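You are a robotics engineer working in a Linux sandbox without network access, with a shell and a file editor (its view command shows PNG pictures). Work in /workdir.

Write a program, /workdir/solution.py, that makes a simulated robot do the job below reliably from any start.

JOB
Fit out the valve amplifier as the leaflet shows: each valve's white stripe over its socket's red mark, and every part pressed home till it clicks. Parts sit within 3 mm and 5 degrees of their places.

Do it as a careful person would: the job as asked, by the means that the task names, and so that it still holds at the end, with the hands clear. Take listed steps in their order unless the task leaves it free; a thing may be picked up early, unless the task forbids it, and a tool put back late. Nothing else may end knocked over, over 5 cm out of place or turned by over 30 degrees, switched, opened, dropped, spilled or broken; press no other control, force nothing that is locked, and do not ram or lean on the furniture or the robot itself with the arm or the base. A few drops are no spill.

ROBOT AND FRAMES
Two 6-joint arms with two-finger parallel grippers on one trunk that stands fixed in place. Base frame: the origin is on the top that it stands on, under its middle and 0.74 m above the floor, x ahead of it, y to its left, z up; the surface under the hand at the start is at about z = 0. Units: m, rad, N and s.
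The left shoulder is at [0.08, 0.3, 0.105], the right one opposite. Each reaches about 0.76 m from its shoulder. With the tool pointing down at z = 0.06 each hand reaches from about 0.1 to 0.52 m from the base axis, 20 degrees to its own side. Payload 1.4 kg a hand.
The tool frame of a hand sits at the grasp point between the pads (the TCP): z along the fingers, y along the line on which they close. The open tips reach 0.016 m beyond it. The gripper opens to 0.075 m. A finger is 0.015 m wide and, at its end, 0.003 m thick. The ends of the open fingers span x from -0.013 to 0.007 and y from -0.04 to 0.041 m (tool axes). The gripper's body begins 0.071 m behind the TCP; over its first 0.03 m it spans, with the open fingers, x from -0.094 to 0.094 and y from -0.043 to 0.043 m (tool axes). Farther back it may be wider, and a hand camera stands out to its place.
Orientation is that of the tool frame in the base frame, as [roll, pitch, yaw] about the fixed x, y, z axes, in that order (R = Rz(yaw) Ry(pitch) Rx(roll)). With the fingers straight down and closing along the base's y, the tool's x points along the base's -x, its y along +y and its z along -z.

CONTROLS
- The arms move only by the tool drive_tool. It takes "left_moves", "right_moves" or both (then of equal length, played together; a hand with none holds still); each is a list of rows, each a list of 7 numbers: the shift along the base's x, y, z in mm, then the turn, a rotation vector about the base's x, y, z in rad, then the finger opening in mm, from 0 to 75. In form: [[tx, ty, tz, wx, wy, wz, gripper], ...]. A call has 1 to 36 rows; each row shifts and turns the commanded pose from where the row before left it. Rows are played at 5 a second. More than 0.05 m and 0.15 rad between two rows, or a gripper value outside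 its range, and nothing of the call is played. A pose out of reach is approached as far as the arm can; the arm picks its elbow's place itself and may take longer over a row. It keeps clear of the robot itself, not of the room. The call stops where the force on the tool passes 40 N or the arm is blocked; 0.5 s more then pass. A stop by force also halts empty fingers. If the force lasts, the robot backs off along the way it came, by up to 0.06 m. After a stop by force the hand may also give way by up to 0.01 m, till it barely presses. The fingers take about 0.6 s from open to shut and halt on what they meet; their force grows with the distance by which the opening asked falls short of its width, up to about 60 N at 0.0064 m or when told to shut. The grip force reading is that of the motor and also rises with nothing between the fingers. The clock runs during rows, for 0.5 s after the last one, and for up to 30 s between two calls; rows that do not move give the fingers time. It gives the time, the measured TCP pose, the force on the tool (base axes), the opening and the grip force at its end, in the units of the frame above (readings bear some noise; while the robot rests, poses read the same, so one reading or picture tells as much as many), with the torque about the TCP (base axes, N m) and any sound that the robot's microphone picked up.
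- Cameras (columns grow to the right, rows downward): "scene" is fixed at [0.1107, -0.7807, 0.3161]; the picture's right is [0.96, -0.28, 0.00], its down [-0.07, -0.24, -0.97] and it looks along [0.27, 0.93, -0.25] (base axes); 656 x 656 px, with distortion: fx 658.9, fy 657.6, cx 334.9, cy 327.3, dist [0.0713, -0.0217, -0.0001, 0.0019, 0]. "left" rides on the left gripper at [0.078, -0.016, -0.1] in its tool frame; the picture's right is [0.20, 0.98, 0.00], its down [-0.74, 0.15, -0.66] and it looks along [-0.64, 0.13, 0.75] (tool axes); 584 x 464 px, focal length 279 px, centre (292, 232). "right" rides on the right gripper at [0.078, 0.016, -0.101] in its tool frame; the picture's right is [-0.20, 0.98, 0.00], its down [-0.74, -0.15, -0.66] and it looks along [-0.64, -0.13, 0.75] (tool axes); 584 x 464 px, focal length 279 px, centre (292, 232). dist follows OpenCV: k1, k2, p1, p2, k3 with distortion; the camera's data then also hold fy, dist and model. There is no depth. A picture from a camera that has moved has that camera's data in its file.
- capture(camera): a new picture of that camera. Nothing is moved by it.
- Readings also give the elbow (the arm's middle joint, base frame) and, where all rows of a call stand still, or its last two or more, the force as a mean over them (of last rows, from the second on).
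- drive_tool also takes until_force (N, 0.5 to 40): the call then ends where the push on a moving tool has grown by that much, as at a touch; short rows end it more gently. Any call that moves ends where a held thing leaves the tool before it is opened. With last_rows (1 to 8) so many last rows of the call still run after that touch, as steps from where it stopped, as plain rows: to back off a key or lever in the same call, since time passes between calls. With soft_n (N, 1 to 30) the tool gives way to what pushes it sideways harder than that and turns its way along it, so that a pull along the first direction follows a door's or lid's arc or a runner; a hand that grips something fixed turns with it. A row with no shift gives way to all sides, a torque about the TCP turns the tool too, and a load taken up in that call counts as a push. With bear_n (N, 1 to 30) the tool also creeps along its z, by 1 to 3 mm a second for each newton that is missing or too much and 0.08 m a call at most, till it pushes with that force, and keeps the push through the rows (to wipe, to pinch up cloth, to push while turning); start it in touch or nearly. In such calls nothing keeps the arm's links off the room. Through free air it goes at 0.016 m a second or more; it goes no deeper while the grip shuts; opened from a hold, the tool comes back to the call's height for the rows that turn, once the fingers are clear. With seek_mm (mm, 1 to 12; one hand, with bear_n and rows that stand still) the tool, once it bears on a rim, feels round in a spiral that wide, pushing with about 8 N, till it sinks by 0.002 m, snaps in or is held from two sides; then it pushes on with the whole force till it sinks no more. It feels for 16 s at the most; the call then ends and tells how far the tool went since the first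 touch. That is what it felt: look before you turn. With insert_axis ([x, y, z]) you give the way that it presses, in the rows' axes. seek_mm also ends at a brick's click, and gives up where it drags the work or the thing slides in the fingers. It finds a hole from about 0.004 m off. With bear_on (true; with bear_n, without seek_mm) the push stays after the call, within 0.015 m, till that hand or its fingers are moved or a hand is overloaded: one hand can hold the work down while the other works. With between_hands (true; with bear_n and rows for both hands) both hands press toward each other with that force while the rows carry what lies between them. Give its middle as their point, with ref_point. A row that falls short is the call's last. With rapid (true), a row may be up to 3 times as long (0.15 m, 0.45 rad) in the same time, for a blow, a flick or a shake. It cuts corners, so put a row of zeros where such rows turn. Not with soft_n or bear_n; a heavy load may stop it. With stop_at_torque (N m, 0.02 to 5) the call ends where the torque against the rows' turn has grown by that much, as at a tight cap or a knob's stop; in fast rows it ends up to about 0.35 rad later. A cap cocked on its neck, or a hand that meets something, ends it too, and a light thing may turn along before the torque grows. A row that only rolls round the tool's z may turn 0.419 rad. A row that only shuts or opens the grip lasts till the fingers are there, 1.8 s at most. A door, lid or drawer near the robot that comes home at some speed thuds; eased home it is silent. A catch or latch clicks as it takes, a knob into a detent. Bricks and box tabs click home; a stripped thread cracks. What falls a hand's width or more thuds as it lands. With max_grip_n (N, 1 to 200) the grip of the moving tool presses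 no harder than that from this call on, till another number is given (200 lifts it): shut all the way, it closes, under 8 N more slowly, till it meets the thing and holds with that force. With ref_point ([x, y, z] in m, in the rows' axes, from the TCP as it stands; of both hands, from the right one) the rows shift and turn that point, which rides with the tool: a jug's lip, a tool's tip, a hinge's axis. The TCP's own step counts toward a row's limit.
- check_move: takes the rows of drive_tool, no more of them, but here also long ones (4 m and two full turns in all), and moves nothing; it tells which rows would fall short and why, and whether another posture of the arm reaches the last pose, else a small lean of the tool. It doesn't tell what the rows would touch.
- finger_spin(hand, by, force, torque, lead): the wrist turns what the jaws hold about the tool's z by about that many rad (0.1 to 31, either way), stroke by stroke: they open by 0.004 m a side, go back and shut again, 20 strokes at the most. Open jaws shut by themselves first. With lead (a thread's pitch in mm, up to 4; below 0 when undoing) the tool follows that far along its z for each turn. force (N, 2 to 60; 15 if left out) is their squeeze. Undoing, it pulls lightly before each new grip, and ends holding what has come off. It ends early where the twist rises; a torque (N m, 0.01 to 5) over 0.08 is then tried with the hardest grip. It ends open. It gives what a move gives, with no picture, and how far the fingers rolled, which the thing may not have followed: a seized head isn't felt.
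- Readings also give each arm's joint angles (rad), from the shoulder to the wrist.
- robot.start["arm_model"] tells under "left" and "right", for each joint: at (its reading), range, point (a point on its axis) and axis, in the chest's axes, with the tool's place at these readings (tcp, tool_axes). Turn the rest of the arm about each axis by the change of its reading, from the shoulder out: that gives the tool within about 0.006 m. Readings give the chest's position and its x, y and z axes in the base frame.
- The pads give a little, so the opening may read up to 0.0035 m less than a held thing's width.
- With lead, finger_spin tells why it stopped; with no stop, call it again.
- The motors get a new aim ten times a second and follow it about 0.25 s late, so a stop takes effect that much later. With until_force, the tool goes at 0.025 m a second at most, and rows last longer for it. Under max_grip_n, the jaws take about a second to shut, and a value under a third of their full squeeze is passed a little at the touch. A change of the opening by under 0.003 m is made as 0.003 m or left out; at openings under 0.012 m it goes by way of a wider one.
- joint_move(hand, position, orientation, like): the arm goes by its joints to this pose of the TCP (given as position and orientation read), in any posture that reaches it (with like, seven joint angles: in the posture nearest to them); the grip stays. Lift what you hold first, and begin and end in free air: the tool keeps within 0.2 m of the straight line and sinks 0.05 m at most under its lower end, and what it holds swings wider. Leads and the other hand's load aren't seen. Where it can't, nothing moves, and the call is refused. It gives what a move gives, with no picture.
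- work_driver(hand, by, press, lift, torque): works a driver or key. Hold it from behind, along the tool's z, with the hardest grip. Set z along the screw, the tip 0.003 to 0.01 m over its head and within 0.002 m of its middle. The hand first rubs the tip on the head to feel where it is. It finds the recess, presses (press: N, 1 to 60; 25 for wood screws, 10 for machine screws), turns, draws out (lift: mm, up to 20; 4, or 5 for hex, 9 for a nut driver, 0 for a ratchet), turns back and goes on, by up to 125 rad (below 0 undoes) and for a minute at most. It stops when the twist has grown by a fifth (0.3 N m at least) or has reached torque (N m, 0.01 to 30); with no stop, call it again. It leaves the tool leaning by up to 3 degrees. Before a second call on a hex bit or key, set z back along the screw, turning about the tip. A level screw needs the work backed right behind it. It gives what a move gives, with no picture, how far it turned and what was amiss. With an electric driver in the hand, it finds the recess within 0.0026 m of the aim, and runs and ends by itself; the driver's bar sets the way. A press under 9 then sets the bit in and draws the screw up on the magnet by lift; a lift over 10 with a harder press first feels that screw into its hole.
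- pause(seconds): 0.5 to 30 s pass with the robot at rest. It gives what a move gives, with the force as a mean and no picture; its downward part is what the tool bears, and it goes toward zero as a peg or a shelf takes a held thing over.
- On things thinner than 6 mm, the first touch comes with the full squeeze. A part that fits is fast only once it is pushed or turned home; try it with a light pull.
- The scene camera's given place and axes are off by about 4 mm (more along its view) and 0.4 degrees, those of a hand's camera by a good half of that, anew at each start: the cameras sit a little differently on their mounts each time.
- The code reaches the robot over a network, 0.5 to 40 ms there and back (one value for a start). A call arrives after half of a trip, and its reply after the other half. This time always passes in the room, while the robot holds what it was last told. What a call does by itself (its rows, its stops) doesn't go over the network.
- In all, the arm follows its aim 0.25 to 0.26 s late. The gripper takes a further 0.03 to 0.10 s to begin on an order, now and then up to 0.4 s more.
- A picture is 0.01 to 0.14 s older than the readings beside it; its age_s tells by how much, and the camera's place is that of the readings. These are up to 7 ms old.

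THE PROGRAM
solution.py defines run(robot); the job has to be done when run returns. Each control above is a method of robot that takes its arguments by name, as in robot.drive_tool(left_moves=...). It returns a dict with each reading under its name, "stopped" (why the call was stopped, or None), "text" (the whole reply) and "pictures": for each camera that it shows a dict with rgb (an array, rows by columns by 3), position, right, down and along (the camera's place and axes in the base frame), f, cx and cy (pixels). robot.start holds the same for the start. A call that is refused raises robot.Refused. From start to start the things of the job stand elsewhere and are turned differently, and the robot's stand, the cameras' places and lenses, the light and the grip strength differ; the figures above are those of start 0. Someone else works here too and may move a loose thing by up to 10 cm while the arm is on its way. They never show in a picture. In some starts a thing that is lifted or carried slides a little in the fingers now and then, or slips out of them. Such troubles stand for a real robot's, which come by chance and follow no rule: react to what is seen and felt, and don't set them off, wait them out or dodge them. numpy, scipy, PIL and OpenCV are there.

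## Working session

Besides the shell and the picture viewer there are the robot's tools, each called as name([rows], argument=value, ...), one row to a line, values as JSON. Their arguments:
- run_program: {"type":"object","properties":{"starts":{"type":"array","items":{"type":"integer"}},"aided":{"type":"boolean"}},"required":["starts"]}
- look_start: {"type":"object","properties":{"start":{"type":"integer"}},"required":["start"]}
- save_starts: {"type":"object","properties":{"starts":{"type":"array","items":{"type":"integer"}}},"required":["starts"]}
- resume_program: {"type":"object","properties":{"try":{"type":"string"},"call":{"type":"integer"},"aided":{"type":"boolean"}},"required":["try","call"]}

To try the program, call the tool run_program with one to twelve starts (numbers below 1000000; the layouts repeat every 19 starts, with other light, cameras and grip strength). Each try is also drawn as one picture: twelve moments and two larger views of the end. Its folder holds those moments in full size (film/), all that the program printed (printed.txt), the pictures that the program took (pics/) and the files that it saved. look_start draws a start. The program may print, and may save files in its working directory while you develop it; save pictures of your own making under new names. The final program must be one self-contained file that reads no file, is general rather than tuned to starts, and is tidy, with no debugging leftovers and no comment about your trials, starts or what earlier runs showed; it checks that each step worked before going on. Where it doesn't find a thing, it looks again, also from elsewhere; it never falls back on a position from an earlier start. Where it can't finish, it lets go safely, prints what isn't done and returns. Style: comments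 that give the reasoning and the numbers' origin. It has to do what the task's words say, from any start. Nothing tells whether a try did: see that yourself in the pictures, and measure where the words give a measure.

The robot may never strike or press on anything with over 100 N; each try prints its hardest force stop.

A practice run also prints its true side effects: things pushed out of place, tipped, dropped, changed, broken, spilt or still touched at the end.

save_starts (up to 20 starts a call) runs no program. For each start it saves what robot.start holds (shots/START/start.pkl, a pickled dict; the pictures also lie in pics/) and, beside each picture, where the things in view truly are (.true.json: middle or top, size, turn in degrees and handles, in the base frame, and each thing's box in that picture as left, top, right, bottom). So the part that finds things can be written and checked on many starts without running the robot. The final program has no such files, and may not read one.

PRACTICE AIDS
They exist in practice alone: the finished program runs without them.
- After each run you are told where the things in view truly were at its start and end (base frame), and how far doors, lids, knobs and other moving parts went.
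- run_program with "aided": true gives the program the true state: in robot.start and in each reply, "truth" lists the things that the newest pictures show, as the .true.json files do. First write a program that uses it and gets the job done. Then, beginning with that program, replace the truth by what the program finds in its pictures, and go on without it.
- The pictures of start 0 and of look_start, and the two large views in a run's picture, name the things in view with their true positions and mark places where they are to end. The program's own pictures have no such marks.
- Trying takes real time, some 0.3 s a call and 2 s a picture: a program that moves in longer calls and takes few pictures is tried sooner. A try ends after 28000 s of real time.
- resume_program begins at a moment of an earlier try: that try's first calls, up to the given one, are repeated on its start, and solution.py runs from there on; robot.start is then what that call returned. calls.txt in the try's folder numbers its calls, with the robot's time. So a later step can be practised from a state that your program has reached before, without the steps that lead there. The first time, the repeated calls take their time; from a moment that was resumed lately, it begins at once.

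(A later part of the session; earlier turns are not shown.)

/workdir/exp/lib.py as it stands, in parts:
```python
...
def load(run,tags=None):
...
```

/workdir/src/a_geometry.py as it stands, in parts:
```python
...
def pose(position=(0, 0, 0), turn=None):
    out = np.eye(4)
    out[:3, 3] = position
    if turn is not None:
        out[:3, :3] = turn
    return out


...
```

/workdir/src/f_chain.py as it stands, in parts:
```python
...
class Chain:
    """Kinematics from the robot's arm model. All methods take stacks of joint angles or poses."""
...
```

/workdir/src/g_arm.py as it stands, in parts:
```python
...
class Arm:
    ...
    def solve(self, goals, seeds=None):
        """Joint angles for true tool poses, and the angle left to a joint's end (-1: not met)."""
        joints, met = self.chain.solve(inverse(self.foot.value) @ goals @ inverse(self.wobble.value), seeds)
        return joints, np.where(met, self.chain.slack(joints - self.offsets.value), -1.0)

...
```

```bash
cd /workdir && grep -n "first guard" runs/030_start115/log.txt; awk '/===== first guard/{f=1} f{print}' runs/030_start115/log.txt | cut -c1-210 | sed -n 1,150p
```

```text
265:===== first guard t=360
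386:===== first guard t=522
523:===== first guard t=727
===== first guard t=360
== take right cost 0.7 tilt 55 heading 0 put 150
  #169 l 5 [251.  307.8 202.2] F [-0.9  0.3 -0.1] w0.0 
  #170 l 14 [258.5 409.8 273.9] F [-0.8 -0.3 -0.2] w0.0 
  #171 r 18 [ 318.1 -163.   176. ] F [0.4 1.2 0.4] w71.0 
  #172 r 3 [ 317.7 -164.9  155.3] F [-0.3  1.2  0.5] w71.0 
  see #173 r guard 0.50 99  sur [ 1.   1.2  1.8  0.  -0.5  0. ] [ 314.3 -174.4    3. ] y0.0 l0.3 | T [ 320. -169.    4.] -88.0 0
  see #173 r guard 0.58 101  sur [-0.3  0.  -0.4 -0.   0.4  0. ] [ 395.1 -173.1    2.5] y0.0 l0.2 | T [ 400. -167.    4.] -88.0 0
  #174 r 2 [ 319.3 -164.2  146.7] F [-1.  -0.1  0.8] w71.0 
  #175 r 4 [ 319.3 -164.7  115.8] F [-0.5  0.6  0.2] w71.0 
  see #176 r guard 0.49 102  sur [ 0.7 -0.4  0.9 -0.  -0.2 -0. ] [ 314.3 -174.5    3.2] y0.0 l0.3 | T [ 320. -169.    4.] -88.0 0
  #177 r 2 [ 319.2 -165.1  106.8] F [ 0.3  1.  -0.2] w71.0 
  #178 r 2 [ 319.6 -164.8  106.1] F [-0.5  0.1  0.5] w71.0 
  #179 r 2 [ 319.6 -164.8  106. ] F [-0.3  0.4  0.3] w71.0 
  #180 r 2 [ 319.7 -165.7  105.4] F [0.4 1.8 0.2] w71.0 
  #181 r 2 [ 320.5 -165.8  105.7] F [-0.2  0.3  0.7] w48.7 
  #182 r 4 [ 319.1 -167.6  129.5] F [ 0.  -0.4 -2.1] w48.7 
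  see #183 r guard 0.45 96  sur [-1.6  0.3  0.1  0.   0.4  0.1] rel [390.2  74.4 -18.4] y90.2 l1.0 T [389.  76. -19.] y1 l1
  #184 r 3 [ 318.2 -168.2  145.2] F [-0.5 -0.1 -0.2] w48.7 
  #185 r 17 [243.4 218.5 285.4] F [ 0.9 -2.6 -1.5] w48.7 
  #186 l 14 [246.3 377.5 161.3] F [ 0.5 -1.2  0.7] w0.0 
  see #187 r guard 0.45 95  sur [ 0.2  0.1  0.2  0.2 -0.2  0. ] rel [  1.2   4.6 135.5] y149.1 l0.3 T [  2.   5. 133.] y60 l0
  see #188 l amplifier 0.82 275  sur [-0.3  0.1 -0.4 -0.  -0.  -0. ] [243.3 146.7   0.1] y-90.4 l0.2 | T [246. 150.   0.] -90.0 0
  see #188 l large val 0.66 71  sur [ 0.4  0.5  0.1  0.2 -0.5 -0. ] [239.1  78.7  62.2] y-90.4 l0.1 | T [243.  82.  48.] -90.0 0
  see #188 l large val 0.64 113  sur [ 1.7  0.6 -0.8 -0.2 -0.5  0.1] [239.9 214.5  62.7] y-90.2 l0.8 | T [242. 218.  48.] -90.0 1
  see #188 l shield ca 0.75 92  sur [ 1.   1.2  0.7 -0.   0.3  0. ] [239.1 146.6  46.1] y80.0 l0.1 | T [242. 150.  46.] -8.0 0
  see #188 l guard 0.55 48  sur [-2.2 -2.2 -1.9  0.   0.4  0.1] rel [  2.1   4.5 134.2] y149.2 l0.2 T [  1.   5. 133.] y60 l0
  #189 r 3 [242.1 219.2 261.4] F [1.  2.7 0.8] w48.7 
  #190 r 2 [240.6 219.5 263.8] F [-0.5 -0.1 -1.4] w48.7 
  #191 r 2 [240.4 219.7 267.5] F [-0.1 -1.  -1.4] w48.7 
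  #192 r 2 [241.  220.9 268.6] F [1.  1.8 0.6] w48.7 
  #193 r 2 [240.2 219.9 267.3] F [2.2 6.3 4. ] w48.7 
  #194 r 17 [240.  221.7 172.5] F [ 0.5  1.2 -0.4] w48.7 
  see #195 r large val 0.69 73  sur [-1.1  0.7  1.6 -0.1  0.2 -0. ] [239.9 214.5  62.7] y-90.2 l0.8 | T [242. 218.  48.] -90.0 1
  see #195 r shield ca 0.91 73  sur [-1.2  1.8  1.2  0.1 -0.2 -0.1] [239.  146.5  46.1] y80.0 l0.2 | T [242. 150.  46.] -8.0 0
  see #195 r guard 0.47 78  sur [ 0.4 -0.4  0.  -0.3 -0.3 -0. ] rel [ 1.   2.3 19.9] y150.1 l0.6 T [ 1.  2. 19.] y61 l1
  see #196 l amplifier 0.77 229  sur [-0.4 -0.1 -0.   0.2  0.  -0.1] [243.3 146.7   0.1] y-90.4 l0.2 | T [246. 150.   0.] -90.0 0
  see #196 l large val 0.66 48  sur [ 1.5  0.5 -0.4  0.2 -0.2 -0. ] [239.2  78.7  62.2] y-90.4 l0.1 | T [243.  82.  48.] -90.0 0
  see #196 l large val 0.49 54  sur [-1.1 -0.9  0.3 -0.3 -0.4  0. ] [239.9 214.6  62.7] y-90.1 l0.7 | T [242. 218.  48.] -90.0 1
  see #196 l shield ca 0.69 83  sur [-2.  -0.6 -0.4  0.  -0.1  0.3] [238.9 146.5  46.2] y80.2 l0.2 | T [242. 150.  46.] -8.0 0
  see #196 l guard 0.66 191  sur [-0.9  0.2  0.  -0.2  0.9 -0. ] rel [ 1.7  1.8 20. ] y150.0 l0.8 T [ 1.  2. 19.] y61 l1
  #197 r 10 [239.1 221.  165.9] F [0.7 1.3 0.9] w48.7 
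  #198 r 6 [237.2 217.8 152.2] F [0.6 1.2 3.9] w48.6 
  #199 r 5 [237.5 218.  148.8] F [ 0.6  2.6 11.3] w48.6 
   in [ 5.3 -2.3 -3.2] y150.4 l0.9 depth 19.2
  #200 r 5 [238.8 221.6 155.3] F [-0.8 -0.7 15.1] w48.7 {'stopped': 'stopped in row 5 (right hand): the arm was blocked; the commanded pose is now the measured one', 'stopped in row 5 (right hand)': 'the arm wa
  #201 r 9 [237.4 221.6 155.7] F [ 0.6  0.6 -0.5] w48.6 
  #202 r 3 [237.7 221.3 153.9] F [0.2 0.8 0.4] w48.6 
== regrip
  see #203 r amplifier 0.51 19  sur [ 1.4  0.1  2.1  0.  -0.5 -0.2] [243.3 146.7   0.1] y-90.4 l0.2 | T [246. 150.   0.] -90.0 0
  see #203 r large val 0.62 79  sur [-1.4 -1.  -0.3 -0.2  0.5  0.1] [239.8 214.6  62.6] y-90.2 l0.7 | T [242. 218.  48.] -90.0 1
  see #203 r shield ca 0.83 84  sur [-0.2  1.3 -0.3  0.2 -0.1 -0.1] [238.8 146.6  46.1] y80.2 l0.3 | T [242. 150.  46.] -8.0 0
  see #203 r guard 0.44 71  sur [ 0.4 -0.2 -0.  -0.2 -0.2 -0. ] rel [-0.3  0.6  1.7] y150.4 l0.6 T [0. 0. 2.] y62 l0
  see #204 l amplifier 0.74 202  sur [-0.5  0.1 -0.1  0.   0.2 -0. ] [243.3 146.7   0.1] y-90.4 l0.2 | T [246. 150.   0.] -90.0 0
  see #204 l large val 0.76 38  sur [-0.6  0.1  0.3  0.1 -0.1  0. ] [239.2  78.7  62.2] y-90.4 l0.1 | T [243.  82.  48.] -90.0 0
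  see #204 l large val 0.52 67  sur [ 2.6  1.3 -1.6 -0.4 -0.2  0.4] [239.9 214.6  62.6] y-90.0 l0.7 | T [242. 218.  48.] -90.0 1
  see #204 l shield ca 0.77 41  sur [ 0.3 -0.   0.1 -0.1 -0.   0. ] [238.8 146.5  46.1] y80.2 l0.2 | T [242. 150.  46.] -8.0 0
  see #204 l guard 0.68 195  sur [-0.9  0.2  0.5 -0.1  0.7 -0.1] rel [0.5 0.1 2. ] y150.2 l0.2 T [0. 0. 2.] y62 l0
  #205 r 2 [237.1 219.8 151.6] F [-0.3 -1.4 -0.3] w58.6 
  #206 r 2 [235.7 219.  150.8] F [1.  1.5 0. ] w58.6 
  #207 r 2 [235.4 217.1 151.1] F [-0.2  2.   0.8] w58.6 
  #208 r 2 [235.7 217.4 151.7] F [ 0.4 -1.1 -1.5] w58.6 
  #209 r 2 [236.4 218.7 155.5] F [-0.8 -1.7 -0.5] w58.6 
  #210 r 2 [236.4 218.7 155.5] F [ 0.6 -0.3 -1.6] w58.6 
  #211 r 2 [236.8 218.7 155.5] F [-0.2 -2.3  0.1] w49.1 
  #212 r 3 [237.5 218.  170.1] F [-1.1 -1.7 -1.3] w49.1 
  #213 l 14 [258.3 412.6 273. ] F [-0.8 -0.1 -2.3] w0.0 
  #214 r 12 [236.8 213.1 288.8] F [-1.4 -1.5 -2.1] w49.1 
  #215 r 17 [ 317.7 -165.2  155.1] F [-0.4  0.3  1.1] w49.1 
  #216 r 3 [ 317.1 -166.7  135.8] F [0.3 1.1 0. ] w49.1 
  see #217 r guard 0.47 101  sur [-0.2 -0.3 -0.9 -0.1  0.2 -0.1] rel [389.   76.7 -12.8] y90.8 l0.6 T [388.  78. -14.] y3 l1
  #218 r 4 [ 317.3 -166.4  111.2] F [ 0.6 -0.4  1.3] w49.1 
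  #219 r 6 [ 316.1 -168.8  107.3] F [-1.1  0.4  2.7] w49.1 
  #220 r 6 [ 316.3 -168.7  107.1] F [-2.   0.4  4.7] w49.1 
  #221 r 6 [ 316.4 -168.7  107.1] F [-1.4  0.1  4.7] w49.1 
  #222 r 9 [ 318.4 -167.1  107.8] F [0.7 0.4 0.5] w49.1 
  #223 r 3 [ 318.9 -169.3  107.8] F [-0.7 -0.1  2.1] w49.1 
  #224 r 2 [ 317.1 -171.3  103. ] F [-0.5 -0.2  0.1] w59.2 
  #225 r 5 [ 319.  -170.6  144.9] F [ 0.3  0.1 -1. ] w59.2 
  #226 r 3 [ 319.  -170.4  164.4] F [-0.8 -0.3 -1.4] w59.2 
  #227 r 12 [ 272.6 -403.3  269.6] F [-0.5  0.8 -2.4] w59.2 
  #228 l 12 [196.  247.1 199.7] F [1.1 0.4 1. ] w0.0 
  see #229 l amplifier 0.87 406  sur [-0.6 -1.  -0.4 -0.3  0.2 -0.1] [243.3 146.7   0.1] y-90.4 l0.2 | T [246. 150.   0.] -90.0 0
  evid guard 1 0.09 [ 391. -170.] rival 0.09
  #230 l 12 [258.5 411.8 273.3] F [ 0.1 -0.6  0.5] w0.0 
  #231 r 12 [ 304.  -188.6  197.9] F [ 0.1 -0.5  1.1] w0.0 
  see #232 r amplifier 0.85 26  sur [-0.4 -0.6 -2.2  0.1 -0.1  0.1] [243.3 146.7   0.1] y-90.4 l0.2 | T [246. 150.   0.] -90.0 0
  evid guard 2 0.30 [ 313. -170.] rival 0.21
  see #232 r guard 0.60 272  sur [ 1.  -3.7  2.4  0.2 -0.2  0. ] [ 314.1 -173.2    4.3] y-0.0 l0.1 | T [ 321. -169.    4.] -86.0 0
  see #229 l guard 0.72 232  sur [ 1.9 -3.7 -4.3 -0.1  0.2  0. ] [ 314.4 -173.2    3.7] y-0.0 l0.1 | T [ 321. -169.    4.] -86.0 0
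  evid guard 2 0.21 [ 391. -170.] rival 0.03
  #233 r 7 [307.8 -86.8 195.6] F [-1.  -1.  -1.7] w0.0 
  see #234 r amplifier 0.84 28  sur [ 0.5  0.1 -1.6  0.2 -0.1  0.1] [243.2 146.8   0.1] y-90.5 l0.2 | T [246. 150.   0.] -90.0 0
  evid guard 3 0.44 [ 391. -170.] rival 0.03
  see #234 r guard 0.76 280  sur [ 2.2 -2.   1.  -0.1 -0.2  0. ] [ 392.9 -171.9    3.5] y0.0 l0.1 | T [ 400. -167.    4.] -88.0 0
  see #232 r guard 0.71 167  sur [ 0.1 -0.1  0.3  0.2 -0.2 -0. ] [ 392.9 -172.     3.4] y0.0 l0.1 | T [ 400. -167.    4.] -88.0 0
  see #229 l guard 0.66 244  sur [ 3.  -3.2 -3.7 -0.1 -0.1  0. ] [ 393.3 -172.2    2.9] y0.0 l0.1 | T [ 400. -167.    4.] -88.0 0
  evid brass  3 0.08 [616. 313.] rival 0.05
  #235 r 8 [ 218.2 -163.3  196. ] F [0.3 1.3 2. ] w0.0 
  see #236 r amplifier 0.94 89  sur [ 0.6  1.3 -1.3 -0.2 -0.1 -0.2] [243.  146.8   0.1] y-90.5 l0.2 | T [246. 150.   0.] -90.0 0
  evid brass  4 0.08 [616. 313.] rival 0.05
  #237 r 12 [ 270.8 -400.9  271.5] F [-0.4  0.8 -4. ] w0.0 
  #238 l 24 [165.7 -11.7 200. ] F [ 0.3 -0.3  0.6] w0.0 
  evid brass  5 0.08 [616. 313.] rival 0.05
  #240 l 24 [261.3 409.6 272.4] F [ 1.4 -0.4 -0.3] w0.0 
  #241 r 19 [ 60.2 -37.5 201.5] F [ 0.2 -1.1  0.2] w0.0 
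  see #242 r amplifier 0.86 225  sur [ 1.4 -1.4 -0.9 -0.2 -0.3  0.1] [243.1 146.8   0. ] y-90.5 l0.2 | T [246. 150.   0.] -90.0 0
  evid brass  6 0.09 [154. 394.] rival 0.08
  #243 r 19 [ 270.2 -401.6  270.5] F [1.4 0.2 3.6] w0.0 
  #244 l 22 [ 75.2 -31.2 203. ] F [ 0.2 -0.6  0. ] w0.0 
  see #245 l amplifier 0.67 21  sur [ 1.1 -0.8  2.7  0.1 -0.3 -0. ] [243.  146.8   0. ] y-90.5 l0.2 | T [246. 150.   0.] -90.0 0
  evid brass  7 0.09 [154. 394.] rival 0.08
  #246 l 22 [260.3 411.4 274.9] F [ 1.4 -0.6  0.6] w0.0 
  #247 r 26 [ 65.6  20.  201.9] F [-1.2 -0.4  0. ] w0.0 
  see #248 r amplifier 0.87 255  sur [ 2.  -1.2 -2.  -0.2 -0.3 -0.1] [243.  146.8   0.1] y-90.5 l0.2 | T [246. 150.   0.] -90.0 0
  evid brass  8 0.21 [154. 394.] rival 0.08
  see #248 r brass kno 0.89 56  sur [ 1.8  6.6 -1.4  0.1 -0.  -0. ] [155.3 397.4   2.1] y0.0 l0.0 | T [156. 397.   4.] -89.0 0
  see #242 r brass kno 0.91 58  sur [ 1.1  4.7 -3.5 -0.1 -0.  -0. ] [155.5 398.6   1.5] y0.0 l0.0 | T [156. 397.   4.] -89.0 0
  evid silver 8 0.40 [ -38. -146.] rival 0.05
  see #239 l silver kn 0.70 54  sur [-5.9 -4.  -3.1 -0.1 -0.1 -0.1] [ -41.8 -148.1    1.3] y0.0 l0.0 | T [ -36. -147.    0.] 61.0 0
  see #245 l silver kn 0.58 45  sur [-2.6 -1.8 -1.8 -0.2  0.3 -0.1] [ -43.  -148.8    0.6] y-0.0 l0.0 | T [ -36. -147.    0.] 61.0 0
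===== first guard t=522
== take right cost 0.7 tilt 55 heading 0 put 160
  #249 r 23 [ 317.5 -164.3  176.7] F [-0.3  0.1 -0.2] w71.2 
  #250 r 3 [ 317.6 -165.3  157.6] F [ 0.  -0.1  0.9] w71.2 
  see #251 r guard 0.54 104  sur [ 0.8 -0.1  0.6 -0.2 -0.5  0. ] [ 314.8 -173.1    3.8] y-0.0 l0.1 | T [ 321. -169.    4.] -86.0 0
  see #251 r guard 0.61 99  sur [ 0.8 -0.1 -0.1 -0.1  0.4 -0. ] [ 394.3 -172.1    3. ] y0.0 l0.1 | T [ 400. -167.    4.] -88.0 0
  #252 r 3 [ 318.6 -165.3  147.1] F [ 0.5 -0.9 -0.3] w71.2 
  #253 r 4 [ 319.3 -164.7  114.2] F [ 0.4 -0.7  2.4] w71.2 
  see #254 r guard 0.49 105  sur [ 1.  -0.9  0.1 -0.3 -0.2 -0. ] [ 314.8 -173.2    3.7] y-0.0 l0.1 | T [ 321. -169.    4.] -86.0 0
  #255 r 2 [ 320.  -164.4  106. ] F [-1.1 -2.6 -1.2] w71.2 
  #256 r 2 [ 320.2 -164.7  105. ] F [ 0.1 -0.2  0.3] w48.7 
  #257 r 4 [ 319.9 -166.7  130.1] F [-0.5 -0.3 -1.3] w48.7 
  see #258 r guard 0.44 96  sur [-0.7  0.1  1.1 -0.   0.7 -0. ] rel [389.2  75.9 -16.8] y90.3 l1.1 T [388.  78. -17.] y4 l1
  #259 r 3 [ 318.2 -167.   146.6] F [ 1.  -0.7 -1.8] w48.7 
  #260 r 17 [230.6 218.1 282.5] F [-2.3 -8.  -6.2] w48.7 
  #261 l 12 [204.9 376.  160.2] F [0.7 0.5 1.6] w0.0 
  see #262 r guard 0.37 81 BAD sur [ 0.5  0.   0.1  0.2 -0.3  0. ] rel [  2.4  -6.9 132.1] y159.1 l1.3 T [  1.  -7. 130.] y72 l1
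  see #263 l amplifier 0.86 209  sur [-1.5 -0.   0.2 -0.1 -0.   0. ] [243.2 146.8   0.1] y-90.4 l0.2 | T [246. 150.   0.] -90.0 0
  see #263 l large val 0.66 21  sur [ 2.1  0.1 -0.3  0.4 -0.  -0. ] [239.1  78.8  62.3] y-90.4 l0.1 | T [243.  82.  48.] -90.0 0
  see #263 l large val 0.64 112  sur [ 1.4  1.2 -0.8 -0.2 -0.1 -0.1] [239.8 214.7  62.7] y-90.1 l0.6 | T [242. 218.  48.] -90.0 1
  see #263 l shield ca 0.76 132  sur [ 3.1  1.7  1.1 -0.3  0.3  0. ] [238.8 146.8  46. ] y80.2 l0.2 | T [242. 150.  46.] -8.0 0
  see #263 l guard 0.63 54  sur [-1.7 -2.7 -1.3  0.1  0.2 -0. ] rel [  3.5  -6.1 131.3] y159.0 l1.4 T [  1.  -7. 130.] y72 l1
  #264 r 3 [230.1 220.2 259.9] F [0.8 2.1 0.4] w48.7 
  #265 r 2 [233.3 219.3 263. ] F [-0.4 -0.5 -1.7] w48.7 
  #266 r 2 [235.2 219.2 266. ] F [-0.3 -0.7 -1.8] w48.7 
  #267 r 2 [236.1 219.1 268.1] F [-0.9 -1.5 -1.1] w48.7 
  #268 r 2 [236.9 219.1 271.2] F [-1.2 -2.5 -2.4] w48.7 
  #269 r 18 [237.1 222.6 173.2] F [ 0.5  1.  -0.1] w48.7 
  see #270 r large val 0.55 61  sur [-0.1  1.2  1.4  0.1 -0.1 -0. ] [239.8 214.7  62.7] y-90.1 l0.6 | T [242. 218.  48.] -90.0 1
```

```bash
cd /workdir && python3 - <<'E'
import pickle,numpy as np
np.set_printoptions(precision=3,suppress=True,linewidth=200)
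m=pickle.load(open('runs/030_start115/moves.pkl','rb'))
for i,(n,k,r) in enumerate(m):
    if r['stopped'] or (i+1<len(m) and m[i+1][2]['stopped']) or m[i-1][2]['stopped']:
        print(i,k.keys()); 
        for key in k:
            if 'moves' in key: print(np.array(k[key]))
        print(r['text'][:900].replace('\n',' | ')); print()
E
awk '/===== first guard t=522/{f=1} f{print}' runs/030_start115/log.txt | cut -c1-210 | sed -n 34,70p
```

```text
145 dict_keys(['right_moves'])
[[ -2.557  -7.538 -17.229  -0.045   0.015   0.001   0.   ]
 [ -2.751  -8.173 -16.748  -0.045   0.015   0.001   0.   ]
 [ -2.939  -8.785 -16.241  -0.045   0.015   0.001   0.   ]
 [  0.      0.      0.      0.      0.      0.      0.   ]
 [  0.      0.      0.      0.      0.      0.      0.   ]]
time: 407.8 | left_position: [0.2461, 0.3776, 0.161] | left_orientation: [3.066, 0.444, 2.377] | left_wrist_force: [-0.2, -0.1, 0.8] | left_mean force: [0.27, -0.28, 0.36] | left_moment: [-0.03, 0.0, -0.01] | left_gripper_width: 0.0 | left_finger_force: 20.3 | left_joint angles: [-0.529, -0.398, 0.0, 1.995, 1.339, 1.169, -1.236] | left_elbow: [-0.011, 0.258, 0.348] | right_position: [0.2375, 0.218, 0.1488] | right_orientation: [3.044, 0.962, -2.161] | right_wrist_force: [-0.5, 1.6, 11.5] | right_mean force: [0.57, 2.64, 11.3] | right_moment: [-0.08, 0.09, -0.05] | right_gripper_width: 0.0486 | right_finger_force: 40.5 | right_joint angles: [1.271, 0.41, 0.0, 1.501, 0.272, 1.71, 0.166] | right_elbow: [0.097, -0.1801, 0.3469] | right joints allow a turn about the tool's z of: [1.92, -2.269] | chest position: [-0.0001, -0.0001, 0.105] | chest axes: [[1.0, 0.0, 0.0001], [0.0, 1.0, 0.0001], [-0.0001, -0.0001, 1.0]]

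146 dict_keys(['right_moves'])
[[ -2.334  -6.973 -10.158  -0.036   0.012   0.001   0.   ]
 [ -2.41   -7.221  -9.834  -0.036   0.012   0.001   0.   ]
 [ -2.483  -7.457  -9.504  -0.036   0.012   0.001   0.   ]
 [  0.      0.      0.      0.      0.      0.      0.   ]
 [  0.      0.      0.      0.      0.      0.      0.   ]]
time: 409.8 | left_position: [0.2462, 0.3774, 0.161] | left_orientation: [3.066, 0.443, 2.376] | left_wrist_force: [0.6, 0.2, -1.2] | left_mean force: [0.56, -0.32, 0.36] | left_moment: [0.01, 0.01, 0.02] | left_gripper_width: 0.0 | left_finger_force: 20.6 | left_joint angles: [-0.529, -0.398, 0.0, 1.995, 1.339, 1.169, -1.234] | left_elbow: [-0.011, 0.258, 0.348] | right_position: [0.2388, 0.2216, 0.1553] | right_orientation: [3.033, 0.99, -2.175] | right_wrist_force: [-0.1, 0.2, -0.2] | right_mean force: [-0.79, -0.67, 15.11] | right_moment: [0.07, -0.02, -0.03] | right_gripper_width: 0.0487 | right_finger_force: 41.0 | right_joint angles: [1.271, 0.405, 0.0, 1.501, 0.25, 1.717, 0.168] | right_elbow: [0.097, -0.1812, 0.3481] | right joints allow a turn about the tool's z of: [1.92, -2.269] | chest position: [-0.0001, -0.0001, 0.105] | chest axes: [[1.0, 0.0, 0.0], [0.0, 1.0, 0.0], [0.0, 0.0, 1.0]] | stops so far: 1 | stopped in row

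147 dict_keys(['right_moves'])
[[-0.168  0.023  0.917  0.001  0.    -0.     0.   ]
 [-0.168  0.021  0.917  0.001  0.    -0.     0.   ]
 [-0.169  0.019  0.917  0.001  0.    -0.     0.   ]
 [-0.17   0.017  0.917  0.001  0.    -0.     0.   ]
 [-0.17   0.015  0.917  0.001  0.    -0.     0.   ]
 [-0.171  0.013  0.917  0.001  0.    -0.     0.   ]
 [-0.171  0.012  0.917  0.001  0.    -0.     0.   ]
 [ 0.     0.     0.     0.     0.     0.     0.   ]
 [ 0.     0.     0.     0.     0.     0.     0.   ]]
time: 412.2 | left_position: [0.2462, 0.3775, 0.161] | left_orientation: [3.066, 0.443, 2.376] | left_wrist_force: [1.1, 0.0, 0.1] | left_mean force: [0.35, -0.39, -0.17] | left_moment: [0.02, 0.0, 0.03] | left_gripper_width: 0.0 | left_finger_force: 20.3 | left_joint angles: [-0.529, -0.398, 0.0, 1.995, 1.339, 1.169, -1.236] | left_elbow: [-0.011, 0.258, 0.348] | right_position: [0.2374, 0.2216, 0.1557] | right_orientation: [3.035, 0.983, -2.171] | right_wrist_force: [0.5, 1.3, -0.7] | right_mean force: [0.59, 0.62, -0.48] | right_moment: [0.05, -0.05, 0.02] | right_gripper_width: 0.0486 | right_finger_force: 40.6 | right_joint angles: [1.274, 0.407, 0.0, 1.492, 0.264, 1.717, 0.168] | right_elbow: [0.0958, -0.181, 0.3468] | right joints allow a turn about the tool's z of: [1.92, -2.269] | chest position: [-0.0001, -0.0001, 0.105] | chest axes: [[1.0, 0.0, 0.0], [0.0, 1.0, 0.0], [0.0, 0.0, 1.0]] | stops so far: 1

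206 dict_keys(['right_moves'])
[[ -2.493  -7.319 -17.402  -0.045   0.015  -0.      0.   ]
 [ -2.718  -7.945 -16.929  -0.045   0.015  -0.      0.   ]
 [ -2.935  -8.548 -16.428  -0.045   0.015  -0.      0.   ]
 [  0.      0.      0.      0.      0.      0.      0.   ]
 [  0.      0.      0.      0.      0.      0.      0.   ]]
time: 576.6 | left_position: [0.2047, 0.376, 0.1599] | left_orientation: [3.06, 0.45, 2.646] | left_wrist_force: [-0.9, 0.3, 0.9] | left_mean force: [0.45, -0.34, 0.35] | left_moment: [0.01, 0.0, 0.03] | left_gripper_width: 0.0 | left_finger_force: 20.7 | left_joint angles: [-0.628, -0.586, 0.0, 2.098, 1.347, 1.206, -1.052] | left_elbow: [-0.042, 0.226, 0.325] | right_position: [0.2372, 0.2205, 0.1482] | right_orientation: [3.04, 0.962, -1.993] | right_wrist_force: [-1.4, -1.7, 11.8] | right_mean force: [-0.63, -0.92, 12.71] | right_moment: [-0.08, 0.0, -0.07] | right_gripper_width: 0.0486 | right_finger_force: 40.7 | right_joint angles: [1.229, 0.415, 0.0, 1.497, 0.265, 1.534, 0.045] | right_elbow: [0.1031, -0.1808, 0.3471] | right joints allow a turn about the tool's z of: [2.094, -2.094] | chest position: [-0.0001, -0.0001, 0.105] | chest axes: [[1.0, 0.0, 0.0001], [0.0, 1.0, 0.0001], [-0.0001, -0.0001, 1.0]] | stops so far: 1

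207 dict_keys(['right_moves'])
[[ -2.359  -6.869 -10.53   -0.036   0.012  -0.      0.   ]
 [ -2.451  -7.126 -10.206  -0.036   0.012  -0.      0.   ]
 [ -2.54   -7.372  -9.875  -0.036   0.012  -0.      0.   ]
 [  0.      0.      0.      0.      0.      0.      0.   ]
 [  0.      0.      0.      0.      0.      0.      0.   ]]
time: 578.6 | left_position: [0.2047, 0.3759, 0.1599] | left_orientation: [3.06, 0.45, 2.646] | left_wrist_force: [-0.2, 0.1, 0.3] | left_mean force: [0.68, 0.14, 0.31] | left_moment: [0.02, 0.0, -0.03] | left_gripper_width: 0.0 | left_finger_force: 20.3 | left_joint angles: [-0.627, -0.586, 0.0, 2.098, 1.347, 1.208, -1.052] | left_elbow: [-0.042, 0.226, 0.325] | right_position: [0.238, 0.2239, 0.1538] | right_orientation: [3.035, 0.988, -1.999] | right_wrist_force: [-0.2, -0.3, -0.2] | right_mean force: [-0.51, -1.68, 16.17] | right_moment: [0.05, -0.02, -0.01] | right_gripper_width: 0.0486 | right_finger_force: 40.5 | right_joint angles: [1.229, 0.41, 0.0, 1.501, 0.239, 1.536, 0.047] | right_elbow: [0.102, -0.1821, 0.3471] | right joints allow a turn about the tool's z of: [1.92, -2.094] | chest position: [-0.0001, -0.0001, 0.105] | chest axes: [[1.0, 0.0, 0.0], [0.0, 1.0, 0.0], [0.0, 0.0, 1.0]] | stops so far: 2 | stopped in row 

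208 dict_keys(['right_moves'])
[[ 0.541  0.885  2.093  0.007 -0.002 -0.001  0.   ]
 [ 0.539  0.874  2.1    0.007 -0.002 -0.001  0.   ]
 [ 0.536  0.863  2.108  0.007 -0.002 -0.001  0.   ]
 [ 0.533  0.853  2.116  0.007 -0.002 -0.001  0.   ]
 [ 0.53   0.842  2.123  0.007 -0.002 -0.001  0.   ]
 [ 0.527  0.831  2.131  0.007 -0.002 -0.001  0.   ]
 [ 0.524  0.82   2.138  0.007 -0.002 -0.001  0.   ]
 [ 0.     0.     0.     0.     0.     0.     0.   ]
 [ 0.     0.     0.     0.     0.     0.     0.   ]]
time: 581.0 | left_position: [0.2047, 0.3759, 0.1599] | left_orientation: [3.06, 0.45, 2.646] | left_wrist_force: [0.4, -1.4, -1.1] | left_mean force: [0.11, -0.3, 0.04] | left_moment: [0.02, 0.01, 0.02] | left_gripper_width: 0.0 | left_finger_force: 20.8 | left_joint angles: [-0.627, -0.586, 0.0, 2.098, 1.347, 1.208, -1.052] | left_elbow: [-0.042, 0.226, 0.325] | right_position: [0.2388, 0.2238, 0.1549] | right_orientation: [3.037, 0.988, -1.999] | right_wrist_force: [0.2, 1.8, -0.3] | right_mean force: [-0.04, 0.67, -0.42] | right_moment: [-0.01, 0.0, -0.01] | right_gripper_width: 0.0486 | right_finger_force: 40.0 | right_joint angles: [1.227, 0.412, 0.0, 1.494, 0.246, 1.538, 0.047] | right_elbow: [0.102, -0.1821, 0.3471] | right joints allow a turn about the tool's z of: [1.92, -2.094] | chest position: [-0.0001, -0.0001, 0.105] | chest axes: [[1.0, 0.0, 0.0], [0.0, 1.0, 0.0], [0.0, 0.0, 1.0]] | stops so far: 2

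  see #271 l large val 0.51 53  sur [ 0.7  0.8 -0.2  0.7  0.5 -0.3] [239.8 214.7  62.7] y-90.2 l0.7 | T [242. 218.  48.] -90.0 1
  see #271 l shield ca 0.76 121  sur [ 4.6  3.1  2.2 -0.1  0.2 -0. ] [238.7 147.   46. ] y80.2 l0.2 | T [242. 150.  46.] -8.0 0
  see #271 l guard 0.61 178  sur [-2.1 -1.1 -0.1 -0.4  1.3 -1.5] rel [-2.2 -2.  21. ] y159.4 l0.6 T [-2. -2. 20.] y73 l0
  #272 r 10 [238.1 222.7 168.5] F [0.2 1.8 1.2] w48.7 
  #273 r 6 [237.7 223.  165.9] F [-0.9 -2.1  5.3] w48.7 
  #274 r 5 [236.  222.6 163.3] F [-0.9 -1.8 11.7] w48.7 
  #275 r 4 [236.6 223.9 165.5] F [-0.3 -1.4  7.2] w48.7 
   rim [-3.  -0.8 13.7] y159.6 l0.5 depth 2.3
  #276 r 10 [238.8 221.2 164.2] F [1.  3.1 0.3] w48.7 
  #277 r 6 [237.4 219.5 151.5] F [0.4 1.1 5. ] w48.6 
  #278 r 5 [237.2 220.5 148.2] F [-0.6 -0.9 12.7] w48.6 
   in [ 2.  -2.  -2.6] y159.6 l1.4 depth 18.6
  #279 r 5 [238.  223.9 153.8] F [-0.5 -1.7 16.2] w48.6 {'stopped': 'stopped in row 5 (right hand): the arm was blocked; the commanded pose is now the measured one', 'stopped in row 5 (right hand)': 'the arm wa
  #280 r 9 [238.8 223.8 154.9] F [-0.   0.7 -0.4] w48.6 
  #281 r 3 [238.  223.5 153.9] F [ 0.6  0.  -0.5] w48.6 
== regrip
  see #282 r amplifier 0.36 13 BAD sur [ 0.2 -1.2  0.7 -0.   0.1  0.1] [243.3 146.8   0.1] y-90.4 l0.2 | T [246. 150.   0.] -90.0 0
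  see #282 r large val 0.61 86  sur [-0.2 -1.5  0.6  0.1  0.1  0.1] [239.8 214.7  62.7] y-90.2 l0.7 | T [242. 218.  48.] -90.0 1
  see #282 r shield ca 0.81 79  sur [-0.9  0.3  0.5  0.1  0.  -0. ] [238.7 146.9  46. ] y80.2 l0.2 | T [242. 150.  46.] -8.0 0
  see #282 r guard 0.43 70  sur [-1.8  0.1 -0.8  0.1  1.   0. ] rel [-1.   0.6  1.9] y159.4 l1.1 T [-1.  1.  1.] y74 l2
  see #283 l amplifier 0.78 145  sur [-0.5 -0.7  0.6 -0.2  0.  -0. ] [243.3 146.8   0.1] y-90.4 l0.2 | T [246. 150.   0.] -90.0 0
  see #283 l large val 0.69 22  sur [ 1.6  0.6 -0.4  0.  -0.1 -0. ] [239.1  78.7  62.3] y-90.4 l0.2 | T [243.  82.  48.] -90.0 0
  see #283 l large val 0.58 71  sur [ 2.2  1.5 -1.5 -0.6 -0.3 -0.1] [239.8 214.6  62.7] y-90.2 l0.7 | T [242. 218.  48.] -90.0 1
  see #283 l shield ca 0.75 84  sur [ 1.3  1.1  1.2 -0.2  0.   0. ] [238.8 146.9  46. ] y80.2 l0.2 | T [242. 150.  46.] -8.0 0
  see #283 l guard 0.65 185  sur [-1.9 -0.2  0.4 -0.4  1.1  2. ] rel [ 0.5 -0.   2.5] y160.8 l1.9 T [-1.  1.  1.] y74 l2
  #284 r 2 [237.7 222.4 151.2] F [0.5 0.7 0.5] w58.6 
  #285 r 2 [238.5 223.9 155.3] F [ 0.4 -0.6 -0.8] w58.6 
  #286 r 2 [238.8 223.8 155.6] F [ 0.5  0.4 -1.7] w58.6 
  #287 r 2 [238.9 223.6 157.7] F [ 0.1  0.3 -0.1] w58.6 
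  #288 r 2 [238.1 222.  157.5] F [0.3 1.8 0.2] w58.6 
  #289 r 2 [238.6 221.2 157.6] F [ 0.5  0.8 -0.4] w58.6 
  #290 r 2 [238.  220.5 157.1] F [0.3 1.3 0.3] w48.8 
  #291 r 3 [237.7 218.9 172.4] F [ 0.  -0.5 -1.8] w48.8 
  #292 l 12 [258.6 413.  272.1] F [-0.6  0.2 -0.3] w0.0 
  #293 r 11 [236.1 214.1 294.8] F [-1.4 -2.1 -1.9] w48.8 
  #294 r 17 [ 319.4 -163.4  158.1] F [ 0.5  1.4 -0.4] w48.8 
  #295 r 3 [ 321.5 -164.2  139.2] F [1.  0.9 0.4] w48.8 
```

```bash
cd /workdir && ls runs | tail -50 | tr '\n' ' '; python3 - <<'E'
import pickle,numpy as np,glob
from scipy.spatial.transform import Rotation as R
np.set_printoptions(precision=3,suppress=True,linewidth=200)
rows=[]
for f in sorted(glob.glob('runs/*/moves.pkl')):
    m=pickle.load(open(f,'rb'))
    cmd={}; last=None
    for i,(n,k,r) in enumerate(m):
        if n!='drive_tool': continue
        for h in('left','right'):
            if h+'_moves' in k and h in cmd:
                p,Q=cmd[h]
                for row in k[h+'_moves']:
                    p=p+np.array(row[:3])/1e3; Q=R.from_rotvec(row[3:6])*Q
                cmd[h]=p,Q
                src=last if r['stopped'] else r
                mp,mq=np.array(src[h+'_position']),R.from_euler('xyz',src[h+'_orientation'])
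                d=np.linalg.norm(p-mp); a=(Q*mq.inv()).magnitude()
                if d>0.045 or r['stopped']: rows.append((round(d*1e3),round(a,3),round((p-mp)[2]*1e3),r.get(h+'_mean force',[0,0,0])[2],f[5:17],i,(r['stopped'] or '')[20:70],r.get('heard')))
                if r['stopped'] or 'short by' in r['text']: cmd[h]=np.array(r[h+'_position']),R.from_euler('xyz',r[h+'_orientation'])
            elif h not in cmd and i>0 and h+'_moves' not in k and i>2:
                cmd[h]=np.array(r[h+'_position']),R.from_euler('xyz',r[h+'_orientation'])
        last=r
rows.sort(key=lambda r:-r[0])
for r in rows[:60]: print(r)
E
```

```text
010_start0 010_start9 011_start10 012_start10 012_start14 012_start3 013_start10 014_start10 015_start10 016_start10 017_start20 018_start20 019_start20 019_start22 019_start24 019_start27 019_start31 019_start33 019_start36 020_start0 021_start0 022_start0 023_start0 024_start0 025_start100 025_start101 025_start97 025_start98 026_start114 026_start115 026_start116 026_start119 026_start120 026_start122 027_start20 028_start20 029_start115 029_start118 029_start119 029_start120 029_start121 029_start123 029_start124 029_start125 030_start115 030_start118 030_start119 030_start120 030_start126 030_start127 (705, 2.175, -684, 0, '029_start118', 260, '', None)
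(678, 2.153, -657, 0, '029_start118', 258, '', None)
(654, 2.173, -631, 0, '029_start118', 256, '', None)
(345, 0.745, -111, 0, '013_start10/', 249, 'ft hand): the held thing left the tool; the comman', None)
(334, 0.863, -175, 0, '029_start118', 253, '', None)
(307, 1.692, -284, 0, '029_start123', 235, '', None)
(153, 0.554, -103, 24.57, '029_start125', 95, '', 'snap')
(151, 0.528, -99, 25.75, '025_start101', 92, 'ft hand): the arm was blocked; the commanded pose ', 'snap')
(150, 0.498, -126, 19.12, '030_start126', 193, 'ght hand): the arm was blocked; the commanded pose', 'snap')
(146, 0.48, -118, 19.08, '026_start119', 149, 'ght hand): the arm was blocked; the commanded pose', 'snap')
(140, 0.531, -104, 31.16, '013_start10/', 244, 'ft hand): the force on the tool passed its limit a', None)
(140, 0.445, -111, 29.7, '025_start101', 413, '', None)
(140, 0.508, -93, 26.2, '030_start127', 99, '', 'snap')
(135, 0.463, -106, 19.13, '029_start118', 183, '', 'snap')
(134, 0.493, -94, 23.84, '026_start122', 102, '', 'snap')
(134, 0.499, -112, 24.88, '029_start123', 88, '', 'snap')
(134, 0.421, -114, 15.11, '030_start115', 146, 'ght hand): the arm was blocked; the commanded pose', None)
(133, 0.45, -106, 18.29, '029_start123', 199, 'ght hand): the arm was blocked; the commanded pose', 'snap')
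(132, 0.455, -103, 19.29, '030_start118', 182, '', 'snap')
(131, 0.446, -90, 19.77, '026_start120', 90, 'ft hand): the arm was blocked; the commanded pose ', 'snap')
(129, 0.469, -84, 22.62, '020_start0/m', 133, '', 'snap')
(129, 0.699, -111, 0, '029_start115', 118, '', None)
(128, 0.387, -110, 16.17, '030_start115', 207, 'ght hand): the arm was blocked; the commanded pose', None)
(127, 0.452, -89, 19.01, '029_start125', 94, '', None)
(125, 0.429, -93, 18.97, '029_start124', 140, '', 'snap')
(123, 0.434, -83, 20.8, '025_start101', 91, '', None)
(123, 0.389, -101, 25.43, '025_start101', 412, '', None)
(120, 0.42, -90, 19.15, '026_start122', 150, '', 'snap')
(120, 0.433, -105, 23.16, '029_start123', 87, '', None)
(119, 0.444, -74, 24.32, '030_start120', 90, '', 'snap')
(119, 0.392, -102, 15.57, '030_start126', 192, '', None)
(118, 0.384, -98, 15.71, '030_start126', 135, '', 'snap')
(117, 0.431, -78, 19.05, '029_start121', 92, '', 'snap')
(116, 0.376, -96, 15.64, '026_start119', 148, '', None)
(115, 0.384, -94, 16.16, '030_start119', 171, '', 'snap')
(115, 0.42, -79, 18.67, '030_start127', 98, '', None)
(114, 0.414, -88, 19.29, '029_start124', 198, '', 'snap')
(111, 0.432, -84, 23.56, '013_start10/', 243, '', None)
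(111, 0.405, -82, 19.21, '026_start122', 101, '', None)
(111, 0.42, -83, 22.34, '029_start118', 132, '', 'snap')
(110, 0.4, -90, 19.38, '016_start10/', 123, '', 'snap')
(109, 0.391, -82, 19.62, '030_start120', 174, '', 'snap')
(108, 0.365, -89, 15.43, '029_start118', 182, '', None)
(107, 0.333, -90, 21.39, '025_start101', 411, '', None)
(107, 0.406, -81, 19.56, '026_start116', 205, '', 'snap')
(107, 0.39, -79, 22.46, '029_start118', 54, '', 'snap')
(107, 0.374, -83, 19.21, '030_start119', 146, '', 'snap')
(106, 0.361, -82, 18.65, '029_start115', 178, '', 'snap')
(106, 0.39, -77, 19.83, '029_start118', 212, '', 'snap')
(106, 0.347, -87, 16.44, '030_start118', 181, '', None)
(105, 0.352, -86, 14.7, '029_start123', 198, '', None)
(105, 0.368, -79, 16.26, '029_start125', 93, '', None)
(105, 0.393, -79, 21.51, '030_start118', 46, '', 'snap')
(104, 0.379, -72, 19.71, '020_start0/m', 132, '', None)
(104, 0.396, -68, 18.16, '029_start124', 170, '', 'snap')
(102, 0.373, -80, 19.36, '029_start125', 149, '', 'snap')
(101, 0.384, -63, 21.82, '013_start10/', 133, '', 'snap')
(101, 0.35, -71, 15.28, '026_start120', 89, '', None)
(101, 0.342, -79, 14.94, '029_start124', 139, '', None)
(100, 0.368, -80, 18.57, '016_start10/', 147, '', 'snap')
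```

```bash
cd /workdir && cat exp/rp.py | head -40; python3 - <<'E'
import pickle,numpy as np,glob
src=''.join(open(f).read() for f in sorted(glob.glob('/workdir/src/[a-z]_*.py')))
exec(src)
R=Rotation
np.set_printoptions(precision=2,suppress=True,linewidth=200)
rows=[]
for f in sorted(glob.glob('runs/0[23]*/moves.pkl')):
    m=pickle.load(open(f,'rb'))
    s=int(f.split('start')[1].split('/')[0])
    st=pickle.load(open('shots/%d/start.pkl'%(s%19),'rb'))
    ch={h:Chain(st,h) for h in('left','right')}
    cmd={h:(np.array(m[0][2][h+'_position']),R.from_euler('xyz',m[0][2][h+'_orientation'])) for h in ch}; last=m[0][2]
    for i,(n,k,r) in enumerate(m):
        if n!='drive_tool' or i==0: continue
        for h in('left','right'):
            if h+'_moves' in k and h in cmd:
                p,Q=cmd[h]
                for row in k[h+'_moves']:
                    p=p+np.array(row[:3])/1e3; Q=R.from_rotvec(row[3:6])*Q
                cmd[h]=p,Q
                src=last if r['stopped'] else r
                mp,mq=np.array(src[h+'_position']),R.from_euler('xyz',src[h+'_orientation'])
                d=np.linalg.norm(p-mp); a=(Q*mq.inv()).magnitude()
                if 0.1<d<0.2:
                    j=np.array(src[h+'_joint angles'])[ch[h].real]
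                    aim=ch[h].solve(pose(p,Q.as_matrix()),j)[0][0]
                    rows.append((np.abs(aim-j).max().round(3),aim-j,round(d*1e3),round(a,3),r.get(h+'_mean force',[0,0,0])[2],f[5:17],i,(r['stopped'] or '')[28:50],r.get('heard')))
                if r['stopped'] or 'short by' in r['text']: cmd[h]=np.array(r[h+'_position']),R.from_euler('xyz',r[h+'_orientation'])
        last=r
rows.sort(key=lambda r:-r[0])
for r in rows[:32]: print(*r)
E
```

```text
from lib import *
import time,json
_d=open('/workdir/exp/dev.py').read()
def say(*a): print(*a)
exec(_d[_d.index('U6='):_d.index('#HOOKS')])
class Rep:
    def __init__(s,run):
        s.pics=pickle.load(open(glob.glob(f'/workdir/runs/{run}/log.pkl')[0],'rb')); n=int(run.split('start')[1])%19
        s.start=dict(pickle.load(open(f'/workdir/shots/{n}/start.pkl','rb')))
        for side in ('left','right'):
            j=json.load(open(f'/workdir/runs/{run}/pics/000_{side}.json')); s.start['pictures'][side]={**s.start['pictures'][side],**{k:v for k,v in j.items() if k in s.start['pictures'][side] and k!='rgb'}}
        s.truth=[]
    def capture(s,camera): return s.cur
def replay(run):
    """yields shots; the amplifier is put in from truth and measured in each"""
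    r=Rep(run); cell=Cell(r)
    def shots():
        for i,(n,cam,reply,last) in enumerate(r.pics):
            arm=cell.arms[cam=='right']; before=[a.read for a in cell.arms]
            cell.take(last); r.cur=reply; r.truth=reply['truth']
            for a,b in zip(cell.arms,before): a.forget(a.read-b)
            if i<2:
                p=Picture(reply['pictures'][cam]); cell.belief.reset(arm.lens,inverse(arm.chain.tool(arm.read))@p.read,LENS_SPREAD)
                cell.find_fingers(arm)
            else:
                p=Shot(cell,arm); p.n=n; p.truth=reply['truth']; yield p
    return r,cell,shots()
def true_amp(r):
    return true_place([t for _,_,x,_ in r.pics for t in x['truth'] if t['name']=='valve amplifier'][0],AMPLIFIER)
1.03 [1.03 0.05 0.29 0.09 0.49 0.1 ] 132 0.72 0 029_start115 118  None
0.319 [-0.01  0.13  0.11  0.32 -0.03 -0.01] 153 0.558 24.57 029_start125 95  snap
0.291 [-0.01  0.12  0.1   0.29  0.02 -0.02] 140 0.517 26.2 030_start127 99  snap
0.285 [-0.01  0.12  0.13  0.28 -0.01 -0.  ] 151 0.532 25.75 025_start101 92 : the arm was blocked; snap
0.268 [-0.    0.12  0.1   0.27  0.1  -0.  ] 136 0.502 23.84 026_start122 102  snap
0.266 [-0.    0.09  0.09  0.27 -0.04 -0.01] 118 0.448 19.05 029_start121 92  snap
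0.265 [-0.    0.12  0.11  0.26  0.08 -0.  ] 151 0.497 19.12 030_start126 193 ): the arm was blocked snap
0.263 [-0.    0.14  0.11  0.15 -0.26 -0.03] 137 0.498 24.88 029_start123 88  snap
0.262 [-0.    0.11  0.1   0.26 -0.01  0.  ] 129 0.472 22.62 020_start0/m 133  snap
0.261 [-0.    0.1   0.1   0.26 -0.02 -0.01] 127 0.456 19.01 029_start125 94  None
0.258 [ 0.    0.18  0.1   0.09 -0.26  0.03] 140 0.446 29.7 025_start101 413  None
0.258 [0.01 0.11 0.09 0.26 0.01 0.01] 133 0.462 19.29 030_start118 182  snap
0.252 [-0.    0.12  0.12  0.25  0.02  0.  ] 147 0.483 19.08 026_start119 149 ): the arm was blocked snap
0.252 [-0.01  0.1   0.08  0.25  0.01 -0.02] 115 0.429 18.67 030_start127 98  None
0.25 [-0.    0.11  0.1   0.25 -0.   -0.  ] 135 0.462 19.13 029_start118 183  snap
0.25 [ 0.    0.06  0.09  0.25 -0.04  0.02] 103 0.4 18.16 029_start124 170  snap
0.249 [-0.01  0.1   0.09  0.25 -0.01  0.  ] 123 0.439 20.8 025_start101 91  None
0.247 [ 0.    0.11  0.1   0.25 -0.    0.01] 120 0.451 24.32 030_start120 90  snap
0.246 [ 0.    0.09  0.11  0.25  0.   -0.  ] 131 0.451 19.77 026_start120 90 : the arm was blocked; snap
0.233 [-0.    0.11  0.11  0.23  0.04 -0.  ] 135 0.455 18.29 029_start123 199 ): the arm was blocked snap
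0.231 [ 0.    0.1   0.1   0.23 -0.02  0.  ] 125 0.428 18.97 029_start124 140  snap
0.229 [ 0.    0.1   0.09  0.23 -0.01  0.  ] 135 0.421 15.11 030_start115 146 ): the arm was blocked None
0.227 [ 0.    0.15  0.09  0.08 -0.23  0.02] 123 0.39 25.43 025_start101 412  None
0.225 [ 0.    0.11  0.09  0.23  0.   -0.  ] 120 0.423 19.15 026_start122 150  snap
0.224 [-0.01  0.1   0.09  0.22  0.07 -0.01] 113 0.415 19.21 026_start122 101  None
0.224 [-0.    0.13  0.09  0.12 -0.22 -0.02] 123 0.431 23.16 029_start123 87  None
0.223 [ 0.    0.1   0.08  0.22  0.06 -0.01] 108 0.406 19.56 026_start116 205  snap
0.222 [-0.    0.09  0.07  0.22 -0.01  0.  ] 116 0.389 16.16 030_start119 171  snap
0.216 [0.01 0.1  0.09 0.22 0.07 0.  ] 115 0.41 19.29 029_start124 198  snap
0.214 [-0.    0.1   0.08  0.21  0.06 -0.  ] 119 0.391 15.57 030_start126 192  None
0.213 [ 0.    0.07  0.08  0.21 -0.   -0.  ] 101 0.355 15.28 026_start120 89  None
0.213 [ 0.    0.1   0.08  0.21 -0.04  0.01] 110 0.396 19.62 030_start120 174  snap
```

```bash
cd /workdir && grep -ho "stopped in row [0-9]* ([a-z]* hand): the arm was blocked[^']*" runs/*/log.txt | sort | uniq -c; python3 - <<'E'
import re,glob,collections
out=collections.defaultdict(list)
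for f in sorted(glob.glob('runs/0[23]*/log.txt')):
    step=None; prev=None
    for l in open(f):
        m=re.match(r'===== (.*) t=',l)
        if m: step=m[1].replace('first ','').replace('second ','')
        m=re.match(r'\s+#(\d+) [lr] (\d+) \[(.*?)\] F \[(.*?)\]',l)
        if m:
            F=float(m[4].split()[2])
            if 'snap' in l: out[step].append('%.0f>%.0f'%(prev,F))
            prev=F
for k,v in out.items(): print(k,' '.join(v))
E
```

```text
      2 stopped in row 5 (left hand): the arm was blocked; the commanded pose is now the measured one
      5 stopped in row 5 (right hand): the arm was blocked; the commanded pose is now the measured one
large valve 15>17 18>21 18>21 16>18 14>19 16>19 19>21 14>18 15>18 18>21 15>17 15>19 15>16 14>17 15>18 15>18 19>21 18>21 15>18 15>17 18>22 16>18 11>17 15>17 19>22 19>21 18>22 14>18 15>18 23>25 15>17 15>19 16>18 15>17 14>18 19>23 19>22 17>20 14>18 19>20 20>21 15>19 15>17 18>20 19>22 17>19
small valve 16>18 15>18 21>26 19>22 19>20 14>18 16>20 15>20 19>24 19>21 19>22 16>19 16>18 16>18 19>25 17>20 16>18 15>18 18>24 18>20 19>26
shield can 20>23 15>17 11>16 11>17 4>13 15>19 15>18 14>18 15>18 15>19 11>15 10>15 16>20 15>19 12>16 12>15 12>16 16>19 14>15 13>16 16>19
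guard 17>20 10>15 16>19 10>15 16>19 15>20 18>19 16>20 16>19 16>20 17>20 15>18 16>19 16>18 15>19 17>20 11>17 12>16 16>19 15>18 16>18 16>19 17>19 18>20 9>15 16>20 16>19 17>20 14>16 17>20 16>18 16>20 17>19 16>19 16>19 16>19
balance knob 26>32 11>15 13>15 12>15 15>19 11>16 13>16 12>15 14>16 10>16 12>15 14>16 7>15 12>16 14>17 10>15 11>16 10>15
volume knob 0>14 13>16 13>16 16>19 15>19 12>16 12>16 15>18 13>16 12>18 13>17 16>19 16>19 16>19 15>19
```

```bash
cd /workdir && cat > solution.py <<'E'
def run(robot):
    row=[-2.4,-7.2,-9.8,-0.036,0.012,0.001,0]
    for k in range(3):
        r=robot.drive_tool(right_moves=[row]*3)
        print(k,r['stopped'],r['right_position'],r['right_wrist_force'],r.get('heard'))
        if r['stopped']: break
E
sed -n 197,201p runs/030_start115/calls.txt | cut -c1-150
```

```text
197 404.5 s drive_tool
198 406.2 s drive_tool
199 407.8 s drive_tool
200 409.8 s drive_tool
201 412.2 s drive_tool
```

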